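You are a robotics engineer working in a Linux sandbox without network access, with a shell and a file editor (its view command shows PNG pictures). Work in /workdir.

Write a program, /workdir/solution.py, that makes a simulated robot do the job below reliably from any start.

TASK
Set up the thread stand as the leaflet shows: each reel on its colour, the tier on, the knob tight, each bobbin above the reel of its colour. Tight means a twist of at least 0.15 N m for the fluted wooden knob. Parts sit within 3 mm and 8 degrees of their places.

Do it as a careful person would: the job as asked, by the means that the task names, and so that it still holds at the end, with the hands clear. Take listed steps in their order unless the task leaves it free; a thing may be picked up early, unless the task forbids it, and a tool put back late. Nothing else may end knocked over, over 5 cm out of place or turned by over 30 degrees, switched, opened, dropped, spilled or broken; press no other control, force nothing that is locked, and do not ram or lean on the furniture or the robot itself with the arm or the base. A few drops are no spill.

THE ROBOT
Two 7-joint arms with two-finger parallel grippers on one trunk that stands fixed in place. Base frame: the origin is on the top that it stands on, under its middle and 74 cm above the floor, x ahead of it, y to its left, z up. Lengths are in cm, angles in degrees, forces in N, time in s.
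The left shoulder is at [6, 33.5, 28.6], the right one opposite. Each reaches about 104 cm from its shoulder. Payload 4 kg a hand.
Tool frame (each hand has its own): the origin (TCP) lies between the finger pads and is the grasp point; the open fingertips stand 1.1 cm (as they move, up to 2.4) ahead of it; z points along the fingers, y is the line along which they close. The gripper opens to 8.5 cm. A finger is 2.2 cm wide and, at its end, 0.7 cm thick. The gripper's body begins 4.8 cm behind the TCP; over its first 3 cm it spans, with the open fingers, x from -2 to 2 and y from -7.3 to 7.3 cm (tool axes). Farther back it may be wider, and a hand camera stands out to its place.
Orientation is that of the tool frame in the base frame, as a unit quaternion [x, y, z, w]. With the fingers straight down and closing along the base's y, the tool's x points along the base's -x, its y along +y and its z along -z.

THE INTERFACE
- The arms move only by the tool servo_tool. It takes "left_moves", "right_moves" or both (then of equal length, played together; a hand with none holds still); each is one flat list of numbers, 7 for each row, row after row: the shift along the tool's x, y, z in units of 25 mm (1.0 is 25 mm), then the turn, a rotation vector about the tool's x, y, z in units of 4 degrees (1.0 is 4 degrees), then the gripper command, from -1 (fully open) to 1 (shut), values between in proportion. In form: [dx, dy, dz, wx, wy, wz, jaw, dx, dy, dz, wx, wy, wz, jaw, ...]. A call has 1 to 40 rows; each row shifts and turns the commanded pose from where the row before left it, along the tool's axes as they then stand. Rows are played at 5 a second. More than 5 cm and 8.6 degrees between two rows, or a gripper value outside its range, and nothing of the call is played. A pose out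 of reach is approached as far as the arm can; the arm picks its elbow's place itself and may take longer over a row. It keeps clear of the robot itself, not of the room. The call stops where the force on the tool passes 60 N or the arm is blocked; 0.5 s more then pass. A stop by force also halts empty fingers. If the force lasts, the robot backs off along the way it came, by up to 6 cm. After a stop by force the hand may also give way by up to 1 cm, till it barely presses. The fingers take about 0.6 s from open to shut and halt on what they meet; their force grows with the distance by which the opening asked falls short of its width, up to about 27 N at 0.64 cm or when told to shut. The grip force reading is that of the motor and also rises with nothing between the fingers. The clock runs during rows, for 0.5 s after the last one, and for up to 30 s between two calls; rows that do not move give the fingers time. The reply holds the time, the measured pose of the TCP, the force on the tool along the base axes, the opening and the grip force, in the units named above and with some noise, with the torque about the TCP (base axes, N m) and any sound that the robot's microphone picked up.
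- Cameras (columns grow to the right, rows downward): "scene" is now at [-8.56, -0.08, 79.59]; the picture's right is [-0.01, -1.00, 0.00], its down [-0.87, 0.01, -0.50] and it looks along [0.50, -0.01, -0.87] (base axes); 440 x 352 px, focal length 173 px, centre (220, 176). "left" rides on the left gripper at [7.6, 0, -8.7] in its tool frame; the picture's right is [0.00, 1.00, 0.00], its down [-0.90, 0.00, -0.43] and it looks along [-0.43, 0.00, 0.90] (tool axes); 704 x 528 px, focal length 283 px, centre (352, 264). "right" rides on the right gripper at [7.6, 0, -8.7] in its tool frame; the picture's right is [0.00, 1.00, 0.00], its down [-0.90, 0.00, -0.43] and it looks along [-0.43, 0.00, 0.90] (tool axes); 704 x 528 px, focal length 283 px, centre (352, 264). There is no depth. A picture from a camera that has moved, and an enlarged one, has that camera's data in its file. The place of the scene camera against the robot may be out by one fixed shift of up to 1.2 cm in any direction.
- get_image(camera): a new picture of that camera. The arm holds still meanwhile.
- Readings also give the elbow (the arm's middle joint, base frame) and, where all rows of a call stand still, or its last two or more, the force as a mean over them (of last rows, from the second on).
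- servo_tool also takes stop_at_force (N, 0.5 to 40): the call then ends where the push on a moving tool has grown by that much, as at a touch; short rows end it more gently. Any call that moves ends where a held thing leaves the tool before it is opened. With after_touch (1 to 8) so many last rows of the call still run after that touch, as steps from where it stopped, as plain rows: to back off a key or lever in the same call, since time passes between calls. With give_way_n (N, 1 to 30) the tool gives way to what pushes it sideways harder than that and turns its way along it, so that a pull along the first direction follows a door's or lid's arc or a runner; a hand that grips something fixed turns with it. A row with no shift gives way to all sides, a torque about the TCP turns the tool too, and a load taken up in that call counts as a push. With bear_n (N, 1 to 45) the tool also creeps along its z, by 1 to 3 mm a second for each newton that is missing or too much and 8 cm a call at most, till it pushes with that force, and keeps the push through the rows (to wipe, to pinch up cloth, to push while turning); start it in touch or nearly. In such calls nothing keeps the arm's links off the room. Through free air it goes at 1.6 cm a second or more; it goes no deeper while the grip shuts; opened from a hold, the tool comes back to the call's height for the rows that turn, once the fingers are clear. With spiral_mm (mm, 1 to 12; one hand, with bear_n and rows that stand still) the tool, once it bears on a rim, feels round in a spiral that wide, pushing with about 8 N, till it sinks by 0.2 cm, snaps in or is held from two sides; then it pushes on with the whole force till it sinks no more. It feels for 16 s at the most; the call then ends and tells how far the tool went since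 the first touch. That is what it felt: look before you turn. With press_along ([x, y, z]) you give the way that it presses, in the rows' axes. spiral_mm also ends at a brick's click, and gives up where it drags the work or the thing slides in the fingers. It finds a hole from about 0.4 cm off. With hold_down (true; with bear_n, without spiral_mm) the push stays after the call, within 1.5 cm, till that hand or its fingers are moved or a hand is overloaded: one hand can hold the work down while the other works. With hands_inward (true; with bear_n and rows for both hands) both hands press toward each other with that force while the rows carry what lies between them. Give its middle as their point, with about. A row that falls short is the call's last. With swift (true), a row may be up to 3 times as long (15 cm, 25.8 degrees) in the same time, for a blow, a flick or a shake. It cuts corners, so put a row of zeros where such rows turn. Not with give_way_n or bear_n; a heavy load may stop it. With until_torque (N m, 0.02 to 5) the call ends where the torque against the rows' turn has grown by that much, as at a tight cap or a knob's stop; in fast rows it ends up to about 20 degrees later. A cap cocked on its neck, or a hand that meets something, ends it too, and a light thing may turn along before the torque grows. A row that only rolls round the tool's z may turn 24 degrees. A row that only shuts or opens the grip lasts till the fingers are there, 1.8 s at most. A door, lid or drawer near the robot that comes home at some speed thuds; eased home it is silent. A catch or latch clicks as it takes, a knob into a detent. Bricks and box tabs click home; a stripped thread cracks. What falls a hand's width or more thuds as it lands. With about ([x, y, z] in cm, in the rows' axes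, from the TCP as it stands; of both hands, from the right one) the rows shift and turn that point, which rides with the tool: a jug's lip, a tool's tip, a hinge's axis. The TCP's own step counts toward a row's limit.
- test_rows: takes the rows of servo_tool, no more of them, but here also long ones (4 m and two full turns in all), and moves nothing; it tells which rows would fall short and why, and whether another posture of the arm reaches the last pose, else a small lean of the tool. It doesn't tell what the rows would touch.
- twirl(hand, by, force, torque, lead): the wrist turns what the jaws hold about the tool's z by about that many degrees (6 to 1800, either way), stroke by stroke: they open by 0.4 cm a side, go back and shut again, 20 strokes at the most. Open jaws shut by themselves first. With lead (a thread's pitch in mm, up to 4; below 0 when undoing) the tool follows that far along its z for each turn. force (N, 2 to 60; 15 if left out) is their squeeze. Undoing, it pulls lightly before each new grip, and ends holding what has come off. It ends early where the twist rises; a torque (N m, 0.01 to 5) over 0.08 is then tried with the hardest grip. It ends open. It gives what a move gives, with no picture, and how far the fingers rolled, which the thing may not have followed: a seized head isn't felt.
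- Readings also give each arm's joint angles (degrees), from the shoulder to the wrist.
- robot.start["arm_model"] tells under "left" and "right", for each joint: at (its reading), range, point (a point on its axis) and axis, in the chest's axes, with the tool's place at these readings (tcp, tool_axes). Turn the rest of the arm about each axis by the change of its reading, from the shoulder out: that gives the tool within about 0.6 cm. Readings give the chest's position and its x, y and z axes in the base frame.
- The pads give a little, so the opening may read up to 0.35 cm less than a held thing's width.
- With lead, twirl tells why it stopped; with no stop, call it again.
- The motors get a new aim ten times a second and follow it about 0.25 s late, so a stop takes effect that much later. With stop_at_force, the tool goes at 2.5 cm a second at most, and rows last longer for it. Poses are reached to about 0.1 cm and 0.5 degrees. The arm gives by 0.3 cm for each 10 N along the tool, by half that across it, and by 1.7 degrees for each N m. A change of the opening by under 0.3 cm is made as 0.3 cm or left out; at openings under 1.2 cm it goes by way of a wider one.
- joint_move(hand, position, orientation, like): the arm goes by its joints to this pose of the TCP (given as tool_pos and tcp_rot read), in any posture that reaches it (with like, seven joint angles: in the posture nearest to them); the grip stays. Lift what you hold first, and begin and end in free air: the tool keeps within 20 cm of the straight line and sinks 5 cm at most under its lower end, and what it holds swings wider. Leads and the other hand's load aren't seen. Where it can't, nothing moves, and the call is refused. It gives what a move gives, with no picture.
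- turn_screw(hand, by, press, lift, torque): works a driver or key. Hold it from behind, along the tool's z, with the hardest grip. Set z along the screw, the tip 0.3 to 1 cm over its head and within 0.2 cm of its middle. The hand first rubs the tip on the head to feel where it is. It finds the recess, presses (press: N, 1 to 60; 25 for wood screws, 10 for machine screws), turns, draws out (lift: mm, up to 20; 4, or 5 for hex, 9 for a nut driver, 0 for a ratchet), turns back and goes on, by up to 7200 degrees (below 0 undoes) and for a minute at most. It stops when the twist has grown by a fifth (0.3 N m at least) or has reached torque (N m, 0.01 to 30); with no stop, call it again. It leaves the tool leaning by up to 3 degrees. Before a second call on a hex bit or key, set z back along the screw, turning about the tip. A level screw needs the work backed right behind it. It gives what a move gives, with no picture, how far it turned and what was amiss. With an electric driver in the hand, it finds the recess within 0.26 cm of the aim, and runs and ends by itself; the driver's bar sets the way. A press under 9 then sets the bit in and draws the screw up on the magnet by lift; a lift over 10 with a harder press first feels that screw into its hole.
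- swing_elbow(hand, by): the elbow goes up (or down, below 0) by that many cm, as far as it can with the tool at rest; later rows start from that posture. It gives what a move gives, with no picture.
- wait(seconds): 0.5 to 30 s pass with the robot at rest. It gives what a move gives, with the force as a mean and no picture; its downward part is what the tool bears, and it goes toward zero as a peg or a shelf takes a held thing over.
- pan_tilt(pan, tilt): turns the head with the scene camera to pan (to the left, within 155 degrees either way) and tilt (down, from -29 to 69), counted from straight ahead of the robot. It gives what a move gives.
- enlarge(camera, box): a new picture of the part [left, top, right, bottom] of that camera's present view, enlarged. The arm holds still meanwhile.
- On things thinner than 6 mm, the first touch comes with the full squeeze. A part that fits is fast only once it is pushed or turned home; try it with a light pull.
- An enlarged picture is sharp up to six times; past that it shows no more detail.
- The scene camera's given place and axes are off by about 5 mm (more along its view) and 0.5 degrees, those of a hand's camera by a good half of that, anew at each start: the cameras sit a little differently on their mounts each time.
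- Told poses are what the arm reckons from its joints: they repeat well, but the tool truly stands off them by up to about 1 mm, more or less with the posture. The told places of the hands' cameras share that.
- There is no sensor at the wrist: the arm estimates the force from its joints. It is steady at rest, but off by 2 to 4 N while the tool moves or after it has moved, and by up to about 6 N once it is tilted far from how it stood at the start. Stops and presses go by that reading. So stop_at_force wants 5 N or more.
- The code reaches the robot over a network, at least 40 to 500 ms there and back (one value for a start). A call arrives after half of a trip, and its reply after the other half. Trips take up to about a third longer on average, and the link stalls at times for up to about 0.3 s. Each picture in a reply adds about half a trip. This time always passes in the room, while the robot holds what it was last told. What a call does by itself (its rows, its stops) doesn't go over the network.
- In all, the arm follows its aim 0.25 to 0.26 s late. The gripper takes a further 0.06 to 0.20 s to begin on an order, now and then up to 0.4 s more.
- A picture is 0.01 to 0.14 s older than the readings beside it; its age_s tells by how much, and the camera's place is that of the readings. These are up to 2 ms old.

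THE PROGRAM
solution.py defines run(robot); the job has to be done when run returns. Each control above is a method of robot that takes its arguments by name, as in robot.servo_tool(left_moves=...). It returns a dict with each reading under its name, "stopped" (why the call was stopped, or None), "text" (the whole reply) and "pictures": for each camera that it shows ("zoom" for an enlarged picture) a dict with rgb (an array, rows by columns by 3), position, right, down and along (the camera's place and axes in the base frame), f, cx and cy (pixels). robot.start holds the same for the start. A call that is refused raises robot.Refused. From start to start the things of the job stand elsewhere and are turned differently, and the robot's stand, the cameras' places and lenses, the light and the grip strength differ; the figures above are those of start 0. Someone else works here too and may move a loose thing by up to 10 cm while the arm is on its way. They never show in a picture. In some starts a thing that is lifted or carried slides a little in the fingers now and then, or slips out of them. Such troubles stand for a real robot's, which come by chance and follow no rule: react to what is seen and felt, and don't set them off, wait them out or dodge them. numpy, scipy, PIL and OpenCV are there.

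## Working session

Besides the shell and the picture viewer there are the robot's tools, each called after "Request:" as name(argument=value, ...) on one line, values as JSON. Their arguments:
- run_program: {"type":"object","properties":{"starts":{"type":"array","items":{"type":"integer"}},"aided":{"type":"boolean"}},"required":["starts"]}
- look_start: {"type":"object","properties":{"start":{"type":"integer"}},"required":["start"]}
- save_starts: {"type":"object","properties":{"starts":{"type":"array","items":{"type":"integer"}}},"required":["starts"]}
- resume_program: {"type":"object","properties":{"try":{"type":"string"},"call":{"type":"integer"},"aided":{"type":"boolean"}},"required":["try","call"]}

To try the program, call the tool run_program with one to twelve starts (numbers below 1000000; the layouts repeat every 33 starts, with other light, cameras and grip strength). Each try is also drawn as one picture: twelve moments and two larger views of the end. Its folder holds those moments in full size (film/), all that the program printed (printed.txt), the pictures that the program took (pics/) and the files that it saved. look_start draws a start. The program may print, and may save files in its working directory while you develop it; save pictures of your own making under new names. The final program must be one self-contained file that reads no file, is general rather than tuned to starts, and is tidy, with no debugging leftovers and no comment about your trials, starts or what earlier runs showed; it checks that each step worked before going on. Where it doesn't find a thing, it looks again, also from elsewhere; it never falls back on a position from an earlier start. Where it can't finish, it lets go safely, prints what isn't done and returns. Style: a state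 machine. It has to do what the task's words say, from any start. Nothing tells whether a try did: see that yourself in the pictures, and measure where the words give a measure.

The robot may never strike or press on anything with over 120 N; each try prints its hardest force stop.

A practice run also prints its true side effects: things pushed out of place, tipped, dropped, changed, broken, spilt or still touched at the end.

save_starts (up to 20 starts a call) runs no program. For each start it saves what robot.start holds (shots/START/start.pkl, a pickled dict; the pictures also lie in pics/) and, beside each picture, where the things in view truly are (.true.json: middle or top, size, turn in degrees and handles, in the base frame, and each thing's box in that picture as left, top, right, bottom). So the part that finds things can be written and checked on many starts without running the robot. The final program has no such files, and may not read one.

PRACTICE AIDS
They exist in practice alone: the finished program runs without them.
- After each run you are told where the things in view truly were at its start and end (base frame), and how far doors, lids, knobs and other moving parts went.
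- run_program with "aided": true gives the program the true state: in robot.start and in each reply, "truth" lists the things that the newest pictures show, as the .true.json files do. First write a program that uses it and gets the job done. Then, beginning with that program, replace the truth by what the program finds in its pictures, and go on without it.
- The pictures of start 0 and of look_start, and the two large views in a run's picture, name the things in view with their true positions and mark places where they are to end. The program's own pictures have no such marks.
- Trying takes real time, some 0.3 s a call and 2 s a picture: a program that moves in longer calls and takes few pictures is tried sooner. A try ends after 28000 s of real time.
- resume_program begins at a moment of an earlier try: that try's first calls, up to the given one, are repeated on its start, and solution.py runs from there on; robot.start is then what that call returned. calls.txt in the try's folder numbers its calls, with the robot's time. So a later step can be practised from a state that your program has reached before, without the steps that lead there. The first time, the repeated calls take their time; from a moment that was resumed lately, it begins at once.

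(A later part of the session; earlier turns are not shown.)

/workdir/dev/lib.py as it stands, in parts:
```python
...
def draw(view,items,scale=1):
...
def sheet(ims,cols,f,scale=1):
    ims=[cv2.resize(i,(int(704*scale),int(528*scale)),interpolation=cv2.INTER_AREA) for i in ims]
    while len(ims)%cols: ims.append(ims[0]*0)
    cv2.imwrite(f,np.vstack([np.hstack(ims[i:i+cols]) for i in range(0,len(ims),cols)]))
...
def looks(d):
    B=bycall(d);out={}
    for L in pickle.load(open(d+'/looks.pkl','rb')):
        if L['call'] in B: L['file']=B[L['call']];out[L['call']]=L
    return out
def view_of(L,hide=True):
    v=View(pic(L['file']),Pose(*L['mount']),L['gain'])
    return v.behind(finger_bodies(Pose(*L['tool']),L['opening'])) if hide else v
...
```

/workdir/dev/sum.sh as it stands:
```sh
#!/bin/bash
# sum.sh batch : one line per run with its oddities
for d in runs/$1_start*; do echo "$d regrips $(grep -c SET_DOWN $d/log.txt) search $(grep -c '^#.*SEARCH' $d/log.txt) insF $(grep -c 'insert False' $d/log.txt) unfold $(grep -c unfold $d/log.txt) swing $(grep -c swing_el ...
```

Request:
run_program(starts=[0,11,13,17,18,19,20,21])

```text
start 0: the program ran to its end; ended at 1065 s after 566 calls; force stops 0; side effects: none; picture: runs/021_start0/film.png
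truly, at the start (base frame, cm): thread stand base middle [51.8, 10.5, 6.8], turned 45.0 degrees; bobbin tier middle [66.7, 26.9, 2.4], turned -133.0 degrees; red cotton reel middle [42.9, -1.9, 3.3], turned 45.0 degrees; red wound bobbin middle [76.2, 35.8, 0.6], turned 47.0 degrees; orange cotton reel middle [67.7, 3.2, 3.3], turned -23.0 degrees; orange wound bobbin middle [59.0, 19.1, 1.7], turned 87.0 degrees; yellow cotton reel middle [45.4, 22.3, 1.3], turned -130.0 degrees; yellow wound bobbin middle [61.0, -3.2, 1.7], turned 153.0 degrees; green cotton reel middle [40.8, -19.0, 3.3], turned 149.0 degrees; green wound bobbin middle [74.4, 16.2, 1.7], turned 147.0 degrees; blue cotton reel middle [30.5, -11.6, 3.3], turned 36.0 degrees; blue wound bobbin middle [81.8, 28.0, 0.6], turned -18.0 degrees; purple cotton reel middle [20.6, -5.9, 2.2], turned -24.0 degrees; purple wound bobbin middle [68.1, 13.5, 1.7], turned -106.0 degrees; pink cotton reel middle [34.7, 5.0, 3.3], turned 101.0 degrees; pink wound bobbin middle [59.0, -0.2, 1.7], turned -136.0 degrees
truly, at the end (base frame, cm): thread stand base middle [51.7, 10.5, 6.8], turned 45.0 degrees; bobbin tier middle [51.8, 10.5, 9.8], turned -135.0 degrees; red cotton reel middle [56.0, 6.2, 4.9], turned 5.0 degrees; red wound bobbin middle [55.3, 6.9, 9.8], turned 7.0 degrees; orange cotton reel middle [57.8, 10.4, 4.9], turned -64.0 degrees; orange wound bobbin middle [56.7, 10.5, 9.8], turned 48.0 degrees; yellow cotton reel middle [56.0, 14.6, 4.9], turned -10.0 degrees; yellow wound bobbin middle [55.3, 13.9, 9.8], turned -176.0 degrees; green cotton reel middle [51.7, 16.4, 4.9], turned 159.0 degrees; green wound bobbin middle [51.8, 15.3, 9.8], turned 178.0 degrees; blue cotton reel middle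 [47.5, 14.7, 4.9], turned -15.0 degrees; blue wound bobbin middle [48.3, 13.9, 9.8], turned -86.0 degrees; purple cotton reel middle [45.7, 10.5, 4.9], turned -52.0 degrees; purple wound bobbin middle [46.9, 10.4, 9.8], turned -127.0 degrees; pink cotton reel middle [47.5, 6.3, 4.9], turned 177.0 degrees; pink wound bobbin middle [48.3, 7.0, 9.8], turned -106.0 degrees
CARRY: the black bobbin has slipped out of the fingers
The thread stand is set up.
fitted 18 tight True calls 566 setbacks 1

start 11: the program ran to its end; ended at 976 s after 487 calls; force stops 0; side effects: none; picture: runs/021_start11/film.png
truly, at the start (base frame, cm): thread stand base middle [44.7, 3.4, 6.8], turned 45.0 degrees; bobbin tier middle [57.2, 19.9, 2.4], turned 45.0 degrees; red cotton reel middle [36.6, -7.5, 3.3], turned -100.0 degrees; red wound bobbin middle [77.7, 27.0, 0.6], turned 109.0 degrees; orange cotton reel middle [31.4, -15.8, 3.3], turned 88.0 degrees; orange wound bobbin middle [61.4, 10.0, 1.7], turned 94.0 degrees; yellow cotton reel middle [51.3, -9.8, 3.3], turned -168.0 degrees; yellow wound bobbin middle [46.0, -16.8, 1.7], turned -30.0 degrees; green cotton reel middle [32.6, -24.8, 3.3], turned -119.0 degrees; green wound bobbin middle [54.4, -3.5, 1.7], turned 102.0 degrees; blue cotton reel middle [24.7, -19.1, 3.3], turned -72.0 degrees; blue wound bobbin middle [66.2, 25.4, 1.7], turned 162.0 degrees; purple cotton reel middle [13.5, -17.3, 2.2], turned 87.0 degrees; purple wound bobbin middle [76.0, 5.9, 0.6], turned 177.0 degrees; pink cotton reel middle [24.2, -4.2, 3.3], turned -121.0 degrees; pink wound bobbin middle [69.7, 12.1, 1.7], turned -143.0 degrees
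truly, at the end (base frame, cm): thread stand base middle [44.6, 3.4, 6.8], turned 43.0 degrees; bobbin tier middle [44.6, 3.4, 9.8], turned 43.0 degrees; red cotton reel middle [48.7, -1.0, 4.9], turned -145.0 degrees; red wound bobbin middle [48.0, -0.1, 9.8], turned 44.0 degrees; orange cotton reel middle [50.6, 3.2, 4.9], turned 67.0 degrees; orange wound bobbin middle [49.5, 3.3, 9.8], turned 63.0 degrees; yellow cotton reel middle [48.9, 7.6, 4.9], turned -125.0 degrees; yellow wound bobbin middle [48.2, 6.8, 9.8], turned 32.0 degrees; green cotton reel middle [44.7, 9.4, 4.9], turned -146.0 degrees; green wound bobbin middle [44.7, 8.3, 9.8], turned 51.0 degrees; blue cotton reel middle [40.4, 7.7, 4.9], turned -69.0 degrees; blue wound bobbin middle [41.3, 7.0, 9.8], turned 158.0 degrees; purple cotton reel middle [38.6, 3.5, 4.9], turned 85.0 degrees; purple wound bobbin middle [39.7, 3.6, 9.8], turned 176.0 degrees; pink cotton reel middle [40.3, -0.7, 4.9], turned -12.0 degrees; pink wound bobbin middle [41.0, 0.1, 9.8], turned -9.0 degrees
APPROACH: the left arm did not arrive
The thread stand is set up.
fitted 18 tight True calls 487 setbacks 1

start 13: the program ran to its end; ended at 902 s after 466 calls; force stops 0; side effects: none; picture: runs/021_start13/film.png
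truly, at the start (base frame, cm): thread stand base middle [48.8, 1.6, 6.8], turned 6.0 degrees; bobbin tier middle [44.2, 26.8, 2.4], turned -166.0 degrees; red cotton reel middle [51.7, -11.0, 3.3], turned 90.0 degrees; red wound bobbin middle [64.9, 39.3, 0.6], turned 55.0 degrees; orange cotton reel middle [45.2, -10.5, 3.3], turned 11.0 degrees; orange wound bobbin middle [57.2, 29.4, 1.7], turned 27.0 degrees; yellow cotton reel middle [47.7, -19.1, 3.3], turned 91.0 degrees; yellow wound bobbin middle [61.1, -3.3, 1.7], turned -134.0 degrees; green cotton reel middle [61.5, -29.0, 2.2], turned 37.0 degrees; green wound bobbin middle [55.2, 14.1, 1.7], turned 13.0 degrees; blue cotton reel middle [55.1, -24.2, 3.3], turned -161.0 degrees; blue wound bobbin middle [56.4, 34.8, 1.7], turned -55.0 degrees; purple cotton reel middle [35.9, -27.0, 2.2], turned 59.0 degrees; pink cotton reel middle [63.5, 9.0, 3.3], turned 115.0 degrees; pink wound bobbin middle [46.6, 16.6, 1.7], turned -167.0 degrees; black cotton reel middle [62.6, 3.9, 3.3], turned -115.0 degrees
truly, at the end (base frame, cm): thread stand base middle [48.8, 1.6, 6.8], turned 6.0 degrees; bobbin tier middle [48.8, 1.6, 9.8], turned -174.0 degrees; red cotton reel middle [49.4, -4.4, 4.9], turned -155.0 degrees; red wound bobbin middle [49.2, -3.2, 9.8], turned 18.0 degrees; orange cotton reel middle [53.5, -2.2, 4.9], turned -36.0 degrees; orange wound bobbin middle [52.6, -1.5, 9.8], turned -10.0 degrees; yellow cotton reel middle [54.8, 2.2, 4.9], turned 70.0 degrees; yellow wound bobbin middle [53.7, 2.1, 9.8], turned -172.0 degrees; green cotton reel middle [52.5, 6.2, 4.9], turned 82.0 degrees; green wound bobbin middle [51.9, 5.4, 9.8], turned 12.0 degrees; blue cotton reel middle [48.2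, 7.6, 4.9], turned -68.0 degrees; blue wound bobbin middle [48.2, 6.5, 9.8], turned -25.0 degrees; purple cotton reel middle [44.1, 5.4, 4.9], turned 59.0 degrees; purple wound bobbin middle [45.0, 4.7, 9.8], turned 137.0 degrees; pink cotton reel middle [42.8, 1.0, 4.9], turned 78.0 degrees; pink wound bobbin middle [43.9, 1.1, 9.8], turned 156.0 degrees
FIT: the stand was not where it had been
The thread stand is set up.
fitted 18 tight True calls 466 setbacks 1

start 17: the program ran to its end; ended at 937 s after 506 calls; force stops 0; side effects: none; picture: runs/021_start17/film.png
truly, at the start (base frame, cm): thread stand base middle [46.1, -4.8, 6.8], turned 135.0 degrees; bobbin tier middle [29.6, 7.7, 2.4], turned 135.0 degrees; red cotton reel middle [57.8, -15.1, 3.3], turned -11.0 degrees; orange cotton reel middle [57.6, -24.6, 3.3], turned -91.0 degrees; orange wound bobbin middle [47.2, 14.8, 1.7], turned -107.0 degrees; yellow cotton reel middle [47.6, -25.4, 1.3], turned 139.0 degrees; yellow wound bobbin middle [56.0, 11.5, 1.0], turned -51.0 degrees; green cotton reel middle [77.3, -21.4, 2.2], turned 118.0 degrees; green wound bobbin middle [36.6, 17.3, 1.7], turned 156.0 degrees; blue cotton reel middle [64.2, -24.2, 3.3], turned -23.0 degrees; blue wound bobbin middle [26.8, 25.2, 0.6], turned 96.0 degrees; purple cotton reel middle [62.4, -35.7, 2.2], turned -117.0 degrees; purple wound bobbin middle [43.1, 8.8, 1.7], turned -129.0 degrees; pink cotton reel middle [73.0, -14.3, 3.3], turned 92.0 degrees; pink wound bobbin middle [57.8, 4.7, 1.7], turned -80.0 degrees; black cotton reel middle [62.6, -2.4, 3.3], turned 60.0 degrees
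truly, at the end (base frame, cm): thread stand base middle [46.1, -4.8, 6.8], turned 135.0 degrees; bobbin tier middle [46.1, -4.8, 9.8], turned 135.0 degrees; red cotton reel middle [50.3, -0.6, 4.9], turned -38.0 degrees; red wound bobbin middle [49.6, -1.3, 9.8], turned 137.0 degrees; orange cotton reel middle [46.1, 1.2, 4.9], turned -27.0 degrees; orange wound bobbin middle [46.1, 0.1, 9.8], turned -149.0 degrees; yellow cotton reel middle [41.9, -0.6, 4.9], turned -17.0 degrees; yellow wound bobbin middle [42.7, -1.3, 9.8], turned -121.0 degrees; green cotton reel middle [40.1, -4.8, 4.9], turned 117.0 degrees; green wound bobbin middle [41.2, -4.8, 9.8], turned 132.0 degrees; blue cotton reel middle [41.9, -9.0, 4.9], turned -25.0 degrees; blue wound bobbin middle [42.7, -8.2, 9.8], turned 107.0 degrees; purple cotton reel middle [46.2, -10.8, 4.9], turned -122.0 degrees; purple wound bobbin middle [46.1, -9.6, 9.8], turned 179.0 degrees; pink cotton reel middle [50.4, -9.0, 4.9], turned -175.0 degrees; pink wound bobbin middle [49.6, -8.2, 9.8], turned -65.0 degrees
GRASP: the fingers did not close on the pink bobbin
The thread stand is set up.
fitted 18 tight True calls 506 setbacks 1

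start 18: the program ran to its end; ended at 1120 s after 555 calls; force stops 0; side effects: none; picture: runs/021_start18/film.png
truly, at the start (base frame, cm): thread stand base middle [63.9, -18.1, 6.8], turned -180.0 degrees; bobbin tier middle [83.9, -13.9, 2.4], turned -91.0 degrees; red cotton reel middle [52.1, -25.9, 3.3], turned -38.0 degrees; red wound bobbin middle [96.9, -19.5, 0.6], turned -19.0 degrees; orange cotton reel middle [43.8, -27.7, 3.3], turned -30.0 degrees; orange wound bobbin middle [75.5, -25.8, 1.7], turned 52.0 degrees; yellow cotton reel middle [37.8, -15.0, 3.3], turned -166.0 degrees; yellow wound bobbin middle [83.7, -38.4, 0.6], turned -162.0 degrees; green cotton reel middle [31.6, -33.3, 2.2], turned 160.0 degrees; green wound bobbin middle [58.7, -33.9, 1.7], turned -39.0 degrees; blue cotton reel middle [38.0, -21.9, 3.3], turned -2.0 degrees; blue wound bobbin middle [104.4, -27.1, 0.6], turned 73.0 degrees; purple cotton reel middle [36.3, -6.5, 1.3], turned 180.0 degrees; purple wound bobbin middle [68.1, -32.9, 1.7], turned -95.0 degrees; pink cotton reel middle [32.6, -38.5, 1.3], turned -10.0 degrees; pink wound bobbin middle [53.1, -36.7, 0.6], turned 38.0 degrees
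truly, at the end (base frame, cm): thread stand base middle [63.9, -18.0, 6.8], turned -179.0 degrees; bobbin tier middle [63.9, -18.0, 9.8], turned -90.0 degrees; red cotton reel middle [63.8, -12.0, 4.9], turned -55.0 degrees; red wound bobbin middle [63.8, -13.2, 9.8], turned -52.0 degrees; orange cotton reel middle [59.6, -13.8, 4.9], turned -33.0 degrees; orange wound bobbin middle [60.4, -14.6, 9.8], turned -5.0 degrees; yellow cotton reel middle [57.9, -18.0, 4.9], turned -152.0 degrees; yellow wound bobbin middle [59.0, -18.0, 9.8], turned 173.0 degrees; green cotton reel middle [59.7, -22.3, 4.9], turned 128.0 degrees; green wound bobbin middle [60.4, -21.5, 9.8], turned -13.0 degrees; blue cotton reel middle [63.9, -24.0, 4.9], turned 16.0 degrees; blue wound bobbin middle [63.9, -23.0, 9.8], turned -175.0 degrees; purple cotton reel middle [68.2, -22.2, 4.9], turned -179.0 degrees; purple wound bobbin middle [67.3, -21.5, 9.8], turned -83.0 degrees; pink cotton reel middle [69.8, -17.9, 4.9], turned 141.0 degrees; pink wound bobbin middle [68.8, -18.0, 9.8], turned 74.0 degrees
GRASP: the fingers did not close on the black reel
The thread stand is set up.
fitted 18 tight True calls 555 setbacks 1

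start 19: the program ran to its end; ended at 965 s after 518 calls; force stops 0; side effects: none; picture: runs/021_start19/film.png
truly, at the start (base frame, cm): thread stand base middle [49.2, 14.0, 6.8], turned 90.0 degrees; bobbin tier middle [46.2, 38.4, 2.4], turned -120.0 degrees; red cotton reel middle [48.7, 2.3, 3.3], turned 154.0 degrees; red wound bobbin middle [44.1, 50.6, 0.6], turned -6.0 degrees; orange cotton reel middle [42.0, -19.6, 1.3], turned -11.0 degrees; orange wound bobbin middle [42.2, 26.9, 1.7], turned -4.0 degrees; yellow cotton reel middle [64.3, -6.9, 3.3], turned -178.0 degrees; yellow wound bobbin middle [60.6, 8.4, 1.7], turned -10.0 degrees; green cotton reel middle [64.5, -21.6, 1.3], turned -8.0 degrees; green wound bobbin middle [61.4, 13.4, 1.7], turned 3.0 degrees; blue cotton reel middle [53.8, -14.4, 3.3], turned 126.0 degrees; blue wound bobbin middle [62.9, 44.7, 1.7], turned 171.0 degrees; purple cotton reel middle [36.9, -11.2, 2.2], turned 99.0 degrees; purple wound bobbin middle [65.3, 13.9, 1.7], turned 111.0 degrees; pink cotton reel middle [49.6, -8.9, 3.3], turned -39.0 degrees; pink wound bobbin middle [67.5, 19.5, 1.0], turned -88.0 degrees
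truly, at the end (base frame, cm): thread stand base middle [49.2, 14.0, 6.8], turned 90.0 degrees; bobbin tier middle [49.2, 14.0, 9.8], turned -90.0 degrees; red cotton reel middle [55.2, 14.1, 4.9], turned 151.0 degrees; red wound bobbin middle [54.1, 14.1, 9.8], turned -56.0 degrees; orange cotton reel middle [53.4, 18.3, 4.9], turned 10.0 degrees; orange wound bobbin middle [52.7, 17.5, 9.8], turned -31.0 degrees; yellow cotton reel middle [49.2, 20.0, 4.9], turned -150.0 degrees; yellow wound bobbin middle [49.2, 19.0, 9.8], turned 57.0 degrees; green cotton reel middle [45.0, 18.2, 4.9], turned -27.0 degrees; green wound bobbin middle [45.7, 17.5, 9.8], turned -18.0 degrees; blue cotton reel middle [43.3, 14.0, 4.9], turned 133.0 degrees; blue wound bobbin middle [44.3, 14.0, 9.8], turned 168.0 degrees; purple cotton reel middle [45.0, 9.7, 4.9], turned 88.0 degrees; purple wound bobbin middle [45.8, 10.6, 9.8], turned 93.0 degrees; pink cotton reel middle [49.2, 8.1, 4.9], turned -60.0 degrees; pink wound bobbin middle [49.2, 9.1, 9.8], turned -25.0 degrees
GRASP: the fingers did not close on the pink bobbin
The thread stand is set up.
fitted 18 tight True calls 518 setbacks 1

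start 20: the program ran to its end; ended at 898 s after 427 calls; force stops 0; side effects: none; picture: runs/021_start20/film.png
truly, at the start (base frame, cm): thread stand base middle [49.2, 9.0, 6.8], turned 90.0 degrees; bobbin tier middle [44.1, 34.1, 2.4], turned -126.0 degrees; red cotton reel middle [55.5, -2.4, 3.3], turned -63.0 degrees; red wound bobbin middle [43.1, 45.9, 0.6], turned 141.0 degrees; orange cotton reel middle [62.3, -8.6, 3.3], turned -80.0 degrees; orange wound bobbin middle [57.2, 20.2, 1.7], turned -101.0 degrees; yellow cotton reel middle [42.9, 21.6, 3.3], turned -67.0 degrees; yellow wound bobbin middle [36.8, 18.1, 1.0], turned 99.0 degrees; green cotton reel middle [63.0, -21.3, 3.3], turned -58.0 degrees; blue cotton reel middle [53.2, -21.7, 3.3], turned -106.0 degrees; blue wound bobbin middle [56.8, 49.4, 0.6], turned -15.0 degrees; purple cotton reel middle [40.8, -25.0, 2.2], turned 36.0 degrees; purple wound bobbin middle [56.4, 30.3, 1.7], turned 75.0 degrees; pink cotton reel middle [61.8, 1.0, 3.3], turned -37.0 degrees; pink wound bobbin middle [60.4, 11.9, 1.7], turned 41.0 degrees; black cotton reel middle [53.0, -12.9, 3.3], turned 105.0 degrees
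truly, at the end (base frame, cm): thread stand base middle [49.2, 9.0, 6.8], turned 90.0 degrees; bobbin tier middle [49.2, 9.0, 9.8], turned 180.0 degrees; red cotton reel middle [55.2, 8.9, 4.9], turned -102.0 degrees; red wound bobbin middle [54.0, 8.9, 9.8], turned 116.0 degrees; orange cotton reel middle [53.4, 13.2, 4.9], turned -96.0 degrees; orange wound bobbin middle [52.7, 12.4, 9.8], turned -151.0 degrees; yellow cotton reel middle [49.2, 15.0, 4.9], turned 10.0 degrees; yellow wound bobbin middle [49.2, 13.9, 9.8], turned -179.0 degrees; green cotton reel middle [45.0, 13.2, 4.9], turned -60.0 degrees; green wound bobbin middle [45.7, 12.5, 9.8], turned 60.0 degrees; blue cotton reel middle [43.2, 9.0, 4.9], turned -114.0 degrees; blue wound bobbin middle [44.3, 9.0, 9.8], turned -11.0 degrees; purple cotton reel middle [44.9, 4.8, 4.9], turned -15.0 degrees; purple wound bobbin middle [45.6, 5.6, 9.8], turned 41.0 degrees; pink cotton reel middle [49.1, 2.9, 4.9], turned -61.0 degrees; pink wound bobbin middle [49.1, 4.1, 9.8], turned 103.0 degrees
The thread stand is set up.
fitted 18 tight True calls 427 setbacks 0

start 21: the program ran to its end; ended at 654 s after 491 calls; force stops 0; side effects: none; picture: runs/021_start21/film.png
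truly, at the start (base frame, cm): thread stand base middle [44.2, 9.0, 6.8], turned 90.0 degrees; bobbin tier middle [41.4, 29.5, 2.4], turned 90.0 degrees; red cotton reel middle [46.3, -2.9, 3.3], turned -158.0 degrees; red wound bobbin middle [58.8, 48.7, 0.6], turned -90.0 degrees; orange cotton reel middle [31.6, -8.5, 1.8], turned 59.0 degrees; orange wound bobbin middle [62.0, 8.7, 0.6], turned -145.0 degrees; yellow cotton reel middle [51.2, -8.3, 3.3], turned -135.0 degrees; yellow wound bobbin middle [42.2, 19.8, 1.7], turned 95.0 degrees; green cotton reel middle [57.1, -18.2, 3.3], turned 25.0 degrees; green wound bobbin middle [51.2, 22.4, 1.7], turned -161.0 degrees; blue cotton reel middle [50.1, -18.5, 3.3], turned -12.0 degrees; blue wound bobbin middle [54.1, 47.3, 0.6], turned 45.0 degrees; purple cotton reel middle [36.5, -25.3, 1.3], turned 14.0 degrees; purple wound bobbin middle [55.6, 18.3, 1.7], turned -155.0 degrees; pink cotton reel middle [56.7, 3.3, 3.3], turned 149.0 degrees; pink wound bobbin middle [60.3, 18.0, 1.7], turned 56.0 degrees
truly, at the end (base frame, cm): thread stand base middle [44.2, 9.0, 6.8], turned 90.0 degrees; bobbin tier middle [41.4, 29.5, 2.4], turned 90.0 degrees; red cotton reel middle [46.3, -2.9, 3.3], turned -158.0 degrees; orange cotton reel middle [31.6, -8.5, 1.8], turned 59.0 degrees; orange wound bobbin middle [62.0, 8.7, 0.6], turned -145.0 degrees; yellow cotton reel middle [51.2, -8.3, 3.3], turned -135.0 degrees; yellow wound bobbin middle [42.2, 19.8, 1.7], turned 95.0 degrees; green cotton reel middle [57.1, -18.2, 3.3], turned 25.0 degrees; green wound bobbin middle [51.2, 22.4, 1.7], turned -161.0 degrees; blue cotton reel middle [50.1, -18.5, 3.3], turned -12.0 degrees; purple cotton reel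 middle [36.5, -25.3, 1.3], turned 14.0 degrees; purple wound bobbin middle [55.6, 18.3, 1.7], turned -155.0 degrees; pink cotton reel middle [56.7, 3.3, 3.3], turned 149.0 degrees; pink wound bobbin middle [60.3, 18.0, 1.7], turned 56.0 degrees; black cotton reel middle [37.7, -2.8, 3.3], turned 124.0 degrees; black wound bobbin middle [55.3, 10.8, 1.7], turned -146.0 degrees
SURVEY: the right camera does not show the base clearly
SURVEY: the right camera does not show the base clearly
SURVEY: the right camera does not show the base clearly
SURVEY: the right camera does not show the base clearly
SURVEY: the right camera does not show the base clearly
SURVEY: the right camera does not show the base clearly
SURVEY: the right camera does not show the base clearly
SURVEY: the right camera does not show the base clearly
SURVEY: the right camera does not show the base clearly
SURVEY: the right camera does not show the base clearly
SURVEY: the right camera does not show the base clearly
SURVEY: the right camera does not show the base clearly
SURVEY: the right camera does not show the base clearly
Not done: fit the green reel, fit the yellow reel, fit the orange reel, fit the red reel, fit the black reel, fit the pink reel, fit the purple reel, fit the blue reel, fit the tier, fit the knob, fit the green bobbin, fit the yellow bobbin, fit the orange bobbin, fit the red bobbin, fit the black bobbin, fit the pink bobbin, fit the purple bobbin, fit the blue bobbin, tighten the knob
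fitted 0 tight False calls 491 setbacks 13
```

```bash
cd /workdir; dev/sum.sh 021; grep -B4 "!!" runs/021_start11/log.txt | cut -c1-260; grep -B7 "!!" runs/021_start13/log.txt | cut -c1-160; grep -B6 -A4 "!!" runs/021_start1[789]/log.txt | cut -c23-170; cat > /tmp/t.py <<'EOF'
exec(open('/workdir/dev/lib.py').read())
d='runs/021_start21';L=looks(d);cs=sorted(L)[:12];print([(c,L[c]['side']) for c in cs])
sheet([draw(view_of(L[c]),[]) for c in cs],4,'v/a.png',.6)
EOF
python /tmp/t.py
```

```text
runs/021_start0 regrips 7 search 2 insF 0 unfold 2 swing 0 reach 0 lean 0 thud 0 rise 0.015 cpu 18.5 minstand 0.59 minheld 0.44
runs/021_start11 regrips 3 search 0 insF 0 unfold 2 swing 0 reach 1 lean 0 thud 0 rise 0.086 cpu 18.0 minstand 0.22 minheld 0.70
runs/021_start13 regrips 1 search 0 insF 1 unfold 2 swing 0 reach 0 lean 0 thud 0 rise 0.071 cpu 18.1 minstand 0.49 minheld 0.69
runs/021_start17 regrips 4 search 1 insF 0 unfold 2 swing 0 reach 0 lean 0 thud 0 rise 0.139 cpu 19.2 minstand 0.59 minheld 0.71
runs/021_start18 regrips 8 search 0 insF 0 unfold 2 swing 0 reach 1 lean 0 thud 0 rise 0.158 cpu 20.8 minstand 0.63 minheld 0.74
runs/021_start19 regrips 6 search 3 insF 0 unfold 2 swing 0 reach 0 lean 0 thud 0 rise 0.135 cpu 19.7 minstand 0.60 minheld 0.70
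runs/021_start20 regrips 1 search 0 insF 0 unfold 2 swing 0 reach 0 lean 0 thud 0 rise 0.085 cpu 17.9 minstand 0.64 minheld 0.65
runs/021_start21 regrips 0 search 0 insF 0 unfold 26 swing 0 reach 0 lean 0 thud 0 rise  cpu  minstand 1 minheld 1
   held 0.82 [ 0.07 -0.01  1.66] [0.57 0.   0.82] w 3.24
#248 APPROACH knob
   grip 5.17 left [-153.  -38.    0.] [-0.16  0.    1.73] open 4.50 part [ 33.22 -20.1    2.89] lean 92 az -153
   #251 servo_tool:  left hand out of reach, approached as far as the arm can: row 3 (row 3: the arm would meet the other arm; short by 0.4 cm and 6.0 degrees) | F [0.3, -1.7, -0.5]
   !! Trouble: the left arm did not arrive
#292 CARRY yellow bobbin
   held 0.79 [0.02 0.08 2.31] [-0.    0.01 -1.  ] w 1.99
#294 FIT yellow bobbin
   held 0.82 [0.04 0.11 2.26] [-0.    0.01 -1.  ] w 1.99
   stand 0.49 [48.71  1.52  0.7 ] -84.0
   stand 0.49 [48.71  1.52  0.7 ] -84.0
   stand 0.78 [48.71  1.68  1.1 ] -83.8
   !! Trouble: the stand was not where it had been
xt-   stand 0.59 [46.12 -4.91  0.84] 45.4
xt-   seated 0.84 black [-0.03 -0.    0.  ]
xt-#432 APPROACH pink bobbin
xt-   grip 0.45 right [-39.  -0.   0.] [-0.   -0.    2.35] open 3.25 part [57.83  4.51  1.68] lean 0 az -90
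xt-   grip 0.43 right [-39.  -0.   0.] [-0.   -0.    2.35] open 3.25 part [57.82  4.53  1.68] lean 0 az -90
xt-#434 GRASP pink bobbin
xt:   !! Trouble: the fingers did not close on the pink bobbin
xt-#438 RECOVER pink bobbin
xt-#439 APPROACH pink bobbin
xt-   grip 0.50 right [-9. -0.  0.] [-0.   -0.    2.35] open 3.25 part [57.82  4.53  1.68] lean 0 az -90
xt-#441 SEARCH pink bobbin

xt-#137 APPROACH black reel
xt-   grip 7.21 left [-8. 35.  0.] [ 0.81 -0.17  2.52] open 4.60 part [ 30.56 -26.45   1.34] lean 90 az -178
xt-   grip 6.67 left [-8. 35.  0.] [ 0.81 -0.17  2.52] open 4.60 part [ 30.48 -26.5    1.34] lean 90 az 2
xt-   cpu 6.0
xt-#143 GRASP black reel
xt-   #145 servo_tool:  left hand out of reach, approached as far as the arm can: row 4 (row 4: the arm would meet the other arm; short by 0.8 cm an
xt:   !! Trouble: the fingers did not close on the black reel
xt-#147 RECOVER black reel
xt-#148 APPROACH black reel
xt-   grip 7.09 left [ 2. -0.  0.] [-0.   -0.    1.67] open 3.88 part [ 30.48 -26.5    1.34] lean 90 az 2
xt-   grip 7.00 left [ 2. -0.  0.] [ 0.   -0.    1.67] open 3.88 part [ 30.47 -26.53   1.34] lean 90 az -178

xt-#400 SEARCH pink bobbin
xt-#402 APPROACH pink bobbin
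xt-   grip 6.01 left [ 2. 25.  0.] [-0.21 -0.    2.19] open 3.25 part [67.36 19.61  1.02] lean 90 az 2
xt-   grip 5.71 left [ 2. 25.  0.] [-0.21  0.    2.19] open 3.25 part [67.46 19.52  1.02] lean 90 az -178
xt-   cpu 8.8
xt-#406 GRASP pink bobbin
xt:   !! Trouble: the fingers did not close on the pink bobbin
xt-#410 RECOVER pink bobbin
xt-#411 APPROACH pink bobbin
xt-   grip 6.27 left [  2. -12.   0.] [-0.1  -0.    2.12] open 3.25 part [67.46 19.52  1.02] lean 90 az -178
xt-   cpu 6.6
[(10, 'left'), (13, 'left'), (16, 'left'), (17, 'left'), (20, 'left'), (21, 'left'), (25, 'right'), (27, 'right'), (30, 'right'), (31, 'right'), (36, 'right'), (37, 'right')]
```

View /workdir/v/a.png

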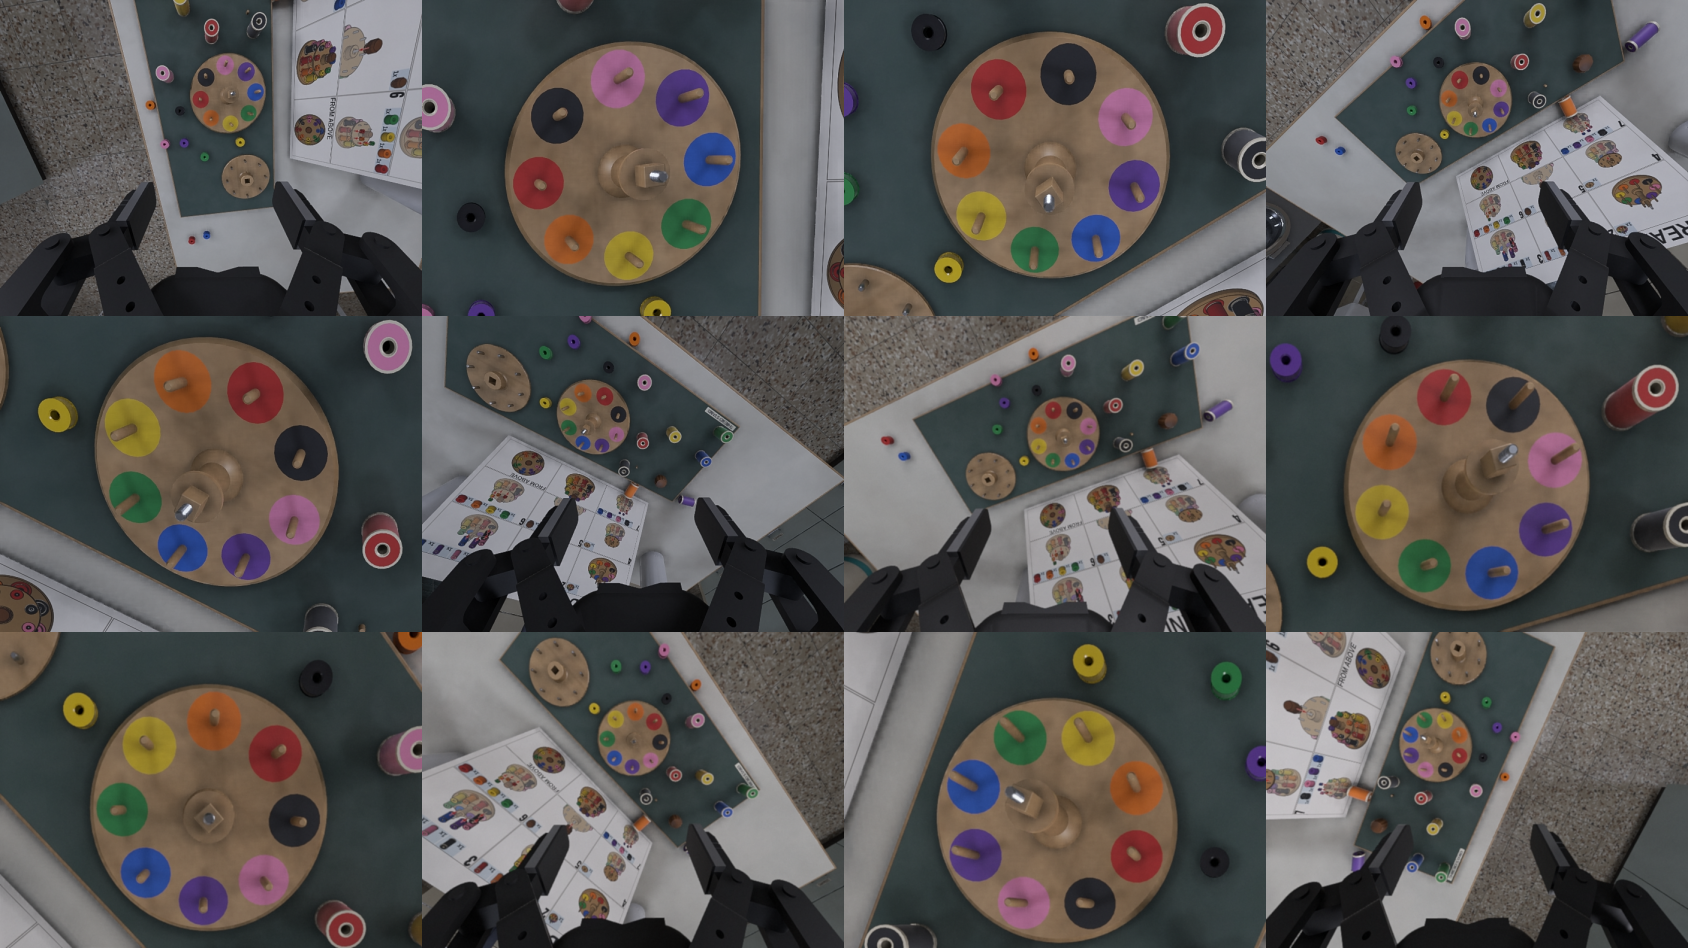

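```bash
cd /workdir && wc -l src/*.py && cat src/65_crew.py
```

```text
   14 src/00_head.py
  100 src/10_geometry.py
  236 src/20_shapes.py
  215 src/30_vision.py
   76 src/40_body.py
  145 src/45_scene.py
  246 src/50_arm.py
  270 src/55_finding.py
  242 src/60_planning.py
  199 src/65_crew.py
  318 src/70_job.py
 2061 total
# ------------------------------------------------- moving about and looking

CLEAR_SIGHT = towards(180, 8)


class Crew:
    """Both arms in the scene. One works at a time while the other is parked."""

    def __init__(self, robot, scene):
        self.robot, self.scene = robot, scene
        self.arms = [Arm(robot, 'left'), Arm(robot, 'right')]
        self.working = self.arms[0]

    def route(self, arm, goal, opening=None):
        return Space(arm, self.scene).route(arm.told, goal, max(arm.opening, opening or 0), arm.load_points(),
                                            4.5 if arm.load is None else 3.)

    def park(self, arm):
        if not arm.parked:
            route = self.route(arm, PARKING[arm.side])
            if route is None or arm.follow(route) or arm.wound_up():
                arm.unfold()
            arm.parked = True

    def travel(self, arm, goal, opening=None):
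        """Takes the hand through free air to the goal, and its fingers to that opening on the way."""
        for other in self.arms:
            if other is not arm:
                self.park(other)
        self.working = arm
        if arm.wound_up():
            arm.unfold()
        route = self.route(arm, goal, opening)
        if route is not None and opening is not None:
            arm.jaw = jaw_for(opening)
        if route is None or arm.follow(route):
            if arm.load is not None:
                arm.play([arm.told] * 2)
                arm.check_hold()
            arm.missed_goals.append(goal)
            raise Trouble(f'the {arm.side} arm ' + ('has no clear way' if route is None else 'did not arrive'))

    def aim(self, arms, target, distance, heading=None, lean=0.):
        """Brings a camera to where it has the target in clear sight; heading counts from the arm's azimuth."""
        options, spaces = [], {arm: Space(arm, self.scene) for arm in arms}
        for arm, offset, slant, stretch in itertools.product(
                arms, span(90, 22.5), (0, 12, -12, 25, -25, 38, 50), (1, .85, 1.15, 1.3, 1.5)):
            R = frame(arm.azimuth(target) + offset, slant + 8)
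            tool = Pose(target - R @ (stretch * distance * CLEAR_SIGHT + arm.camera.p), R)
            cost = abs(slant - lean) / 12 + max(4 * (stretch - 1), 12 * (1 - stretch)) + .6 * arm.parked
            cost += tool.gap(arm.told)[1] / 90 if heading is None else abs(offset - heading) / 22
            if spaces[arm].strain(tool) < 1:
                options.append((cost + spaces[arm].effort(tool), arm, tool))
        for _, arm, tool in sorted(options, key=first):
            if spaces[arm].clearance(tool, arm.opening, arm.load_points()) > 1.5 and self.route(arm, tool):
                self.travel(arm, tool)
                return arm
        raise Trouble('no camera gets a view of the place')

    def calibrate(self, arm, mat):
        """Learns from the base how the arm's camera sits and tints. Returns the base, close and wide views."""
        self.aim([arm], mat.p, 42, -70)
        wide, close = [arm.unhidden(arm.look())], []
        _, base = find_disc(wide, BASE, mat.shifted(MAT_TOP * UP), over_mat(mat, 0))
        for heading, lean, aside in (-70, 0, 9), (0, 25, 0), (70, -12, -9):
            self.aim([arm], base.p + 2 * UP + aside * towards(arm.azimuth(base.p) + heading + 90), 40, heading, lean)
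            close.append(arm.unhidden(arm.look(around(base.p, 10, 4))))
            if heading >= 0:
                wide.append(arm.unhidden(arm.look()))
        arm.mount, base = calibrate(close, base)
        if min(support(view, BASE, base)[0] for view in close) < .6:
            raise Trouble(f'the {arm.side} camera does not show the base clearly')
        arm.gain = colour_gain(close, base)
        for view in wide + close:
            view.camera, view.gain = view.told @ arm.mount, arm.gain
        return base, close, wide

    def survey(self):
        """Finds the mat, the stand, the leaflet and the tier."""
        scene, wide, close = self.scene, [], []
        for arm in self.arms:
            arm.unfold()
        _, mat = find_mat_roughly(View(self.robot.get_image(camera='scene')['pictures']['scene']))
        bases = {}
        for arm in self.arms:
            bases[arm], close, views = self.calibrate(arm, mat)
            wide += views
        _, mat = find_mat(wide, mat)
        score, leaflet = find_leaflet(wide, mat)
        if score < .4 or not self.take_stand(close, bases[arm]):
            raise Trouble('the leaflet or the colours on the base are not clear')
        scene.leaflet, scene.floor = leaflet, 0.
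        scene.mat = mat if mat.local(leaflet.p)[1] > 0 else mat.turned(turn(UP, 180))
        score, tier = find_disc(wide, TIER, mat.shifted(MAT_TOP * UP), over_mat(mat, 3))
        scene.tier.pose = tier if score > .4 else None

    def take_stand(self, views, base):
        """Takes this pose of the base into the scene, turned as its colours tell. Tells whether they do."""
        scene = self.scene
        names = read_patches(views, scene.stand_shape() if scene.tier.fitted else BASE, base)
        if not scene.patches and set(names) == set(COLOURS):
            red = names.index('red')
            scene.patches = names[red:] + names[:red]
        votes = [sum(a == b for a, b in zip(names[k:] + names[:k], scene.patches)) for k in range(8)]
        best, second = sorted(votes, reverse=True)[:2]
        if best < second + 2:
            return False
        scene.base = base.turned(turn(UP, 45 * votes.index(best)))
        return True

    def find_stand(self, arms):
        """Finds the stand anew from afar."""
        scene = self.scene
        for heading, lean in (None, 25), (60, 25), (-60, 25), (0, 0):
            arm = self.aim(arms, scene.base.p + 2 * UP, 40, heading, lean)
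            view = arm.unhidden(arm.look(around(scene.base.p, 20, 8)))
            near = Pose((*scene.base.p[:2], MAT_TOP), scene.base.R)
            score, base = find_disc([view], scene.stand_shape(), near, grid(span(14, .3), span(14, .3)))
            if score > .45 and self.take_stand([view], base):
                scene.base = refine([view], scene.stand_shape(), scene.base, RESTING)
                return view
        raise Trouble('the stand is not to be seen')

    def measure_stand(self, views):
        """Measures the stand in views from close by. Tells whether it is about where it was."""
        scene = self.scene
        poses = [scene.base.turned(turn(UP, yaw)) for yaw in span(6, 1.5)]
        score, base = max((locate(views, scene.stand_shape(), poses, grid(span(reach, .12), span(reach, .12)), .14,
                                  LEVEL, 160) for reach in (.2, 1.5)), key=first)
        if score < .5 or abs(base.p[2] - MAT_TOP) > .6:
            return False
        scene.base = base
        return True

    def shows_seated(self, view, part):
        """Whether the view shows the reel or bobbin on its seat, and in its colour."""
        entry = judge(view, part.shape, refine([view], part.shape, self.scene.pose_of(part), RESTING))
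        return entry is not None and entry.colour == part.colour and self.scene.on_seat(part, entry.pose)

    def knob_rise(self, view):
        """How far the knob stands over its seat, or None if the view doesn't show it upright on the stud."""
        seat = self.scene.pose_of(self.scene.knob)
        _, pose = search([view], KNOB, [seat], grid([0], [0], np.arange(-.5, 1.6, .05)), .06)[0]
        pose = refine([view], KNOB, pose, FREE)
        x, y, rise = seat.local(pose.p)
        return rise if support(view, KNOB, pose)[0] > .5 and np.hypot(x, y) < .4 and pose.lean < 8 else None

    def see_stand(self, arm):
        """Measures the stand from above. Returns the view."""
        view = arm.unhidden(arm.look(around(self.scene.base.p + 8 * UP, 7.5, 5)))
        if not self.measure_stand([view]):
            self.find_stand([arm])
            raise Trouble('the stand was not where it had been')
        return view

    def tiles(self):
        """Places from which the mat and its surroundings are seen piece by piece."""
        spots = self.scene.mat.apply(grid((-33, -11, 11, 33), (-10, 10)))
        return sorted(spots, key=lambda spot: spot[1])

    def scan(self, spot, heading=None, lean=0.):
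        """Looks at a place from afar. Returns the view and the small parts in it."""
        arm = self.aim(self.arms, spot, 40, heading, lean)
        view = arm.unhidden(arm.look(around(spot, 15.5, 2)))
        return view, spot_parts(self.scene, view, spot, 20)

    def inspect(self, arm, part):
        """Measures a loose part and its neighbours from close by. Tells whether it is there."""
        scene, place = self.scene, part.pose.p
        view = arm.unhidden(arm.look(around(place - UP, 8 if part is scene.tier else 5.5, 2)))
        if part is scene.tier:
            own = spot_tier(view, place, 4)
        else:
            level = place[2] - part.shape.drop(part.pose.axis)
            own = [sight(scene, view, part.shape, part.pose),
                   identify(scene, view, view.project(place), (part.shape,), [level])]
        own = [entry for entry in own if entry is not None and entry.colour == part.colour]
        return part in note(scene, own + spot_parts(scene, view, place, 8))

    def see_load(self, arm):
        """Measures how the held part sits between the fingers."""
        part, tool = arm.load, arm.tool
        arm.check_hold()
        expected = tool @ arm.held
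        view = arm.look(hull(part.shape, expected, 1.))
        view = arm.unhidden(view, load=False) if part.shape is TIER else view.gripping(tool, arm.opening)
        score, pose = find_held(view, part.shape, expected, tool)
        if score < .4:
            raise Trouble(f'it is not clear how the {part.name} sits in the hand')
        arm.held = tool.inverse() @ pose
        return score


def around(point, radius, height):
    return point + np.vstack([circle(radius, z, 12) for z in (0, height)])


def over_mat(mat, margin):
    return grid(span(MAT_HALF[0] - 4 + margin, .35), span(MAT_HALF[1] - 1 + margin, .35)) @ mat.R.T
```

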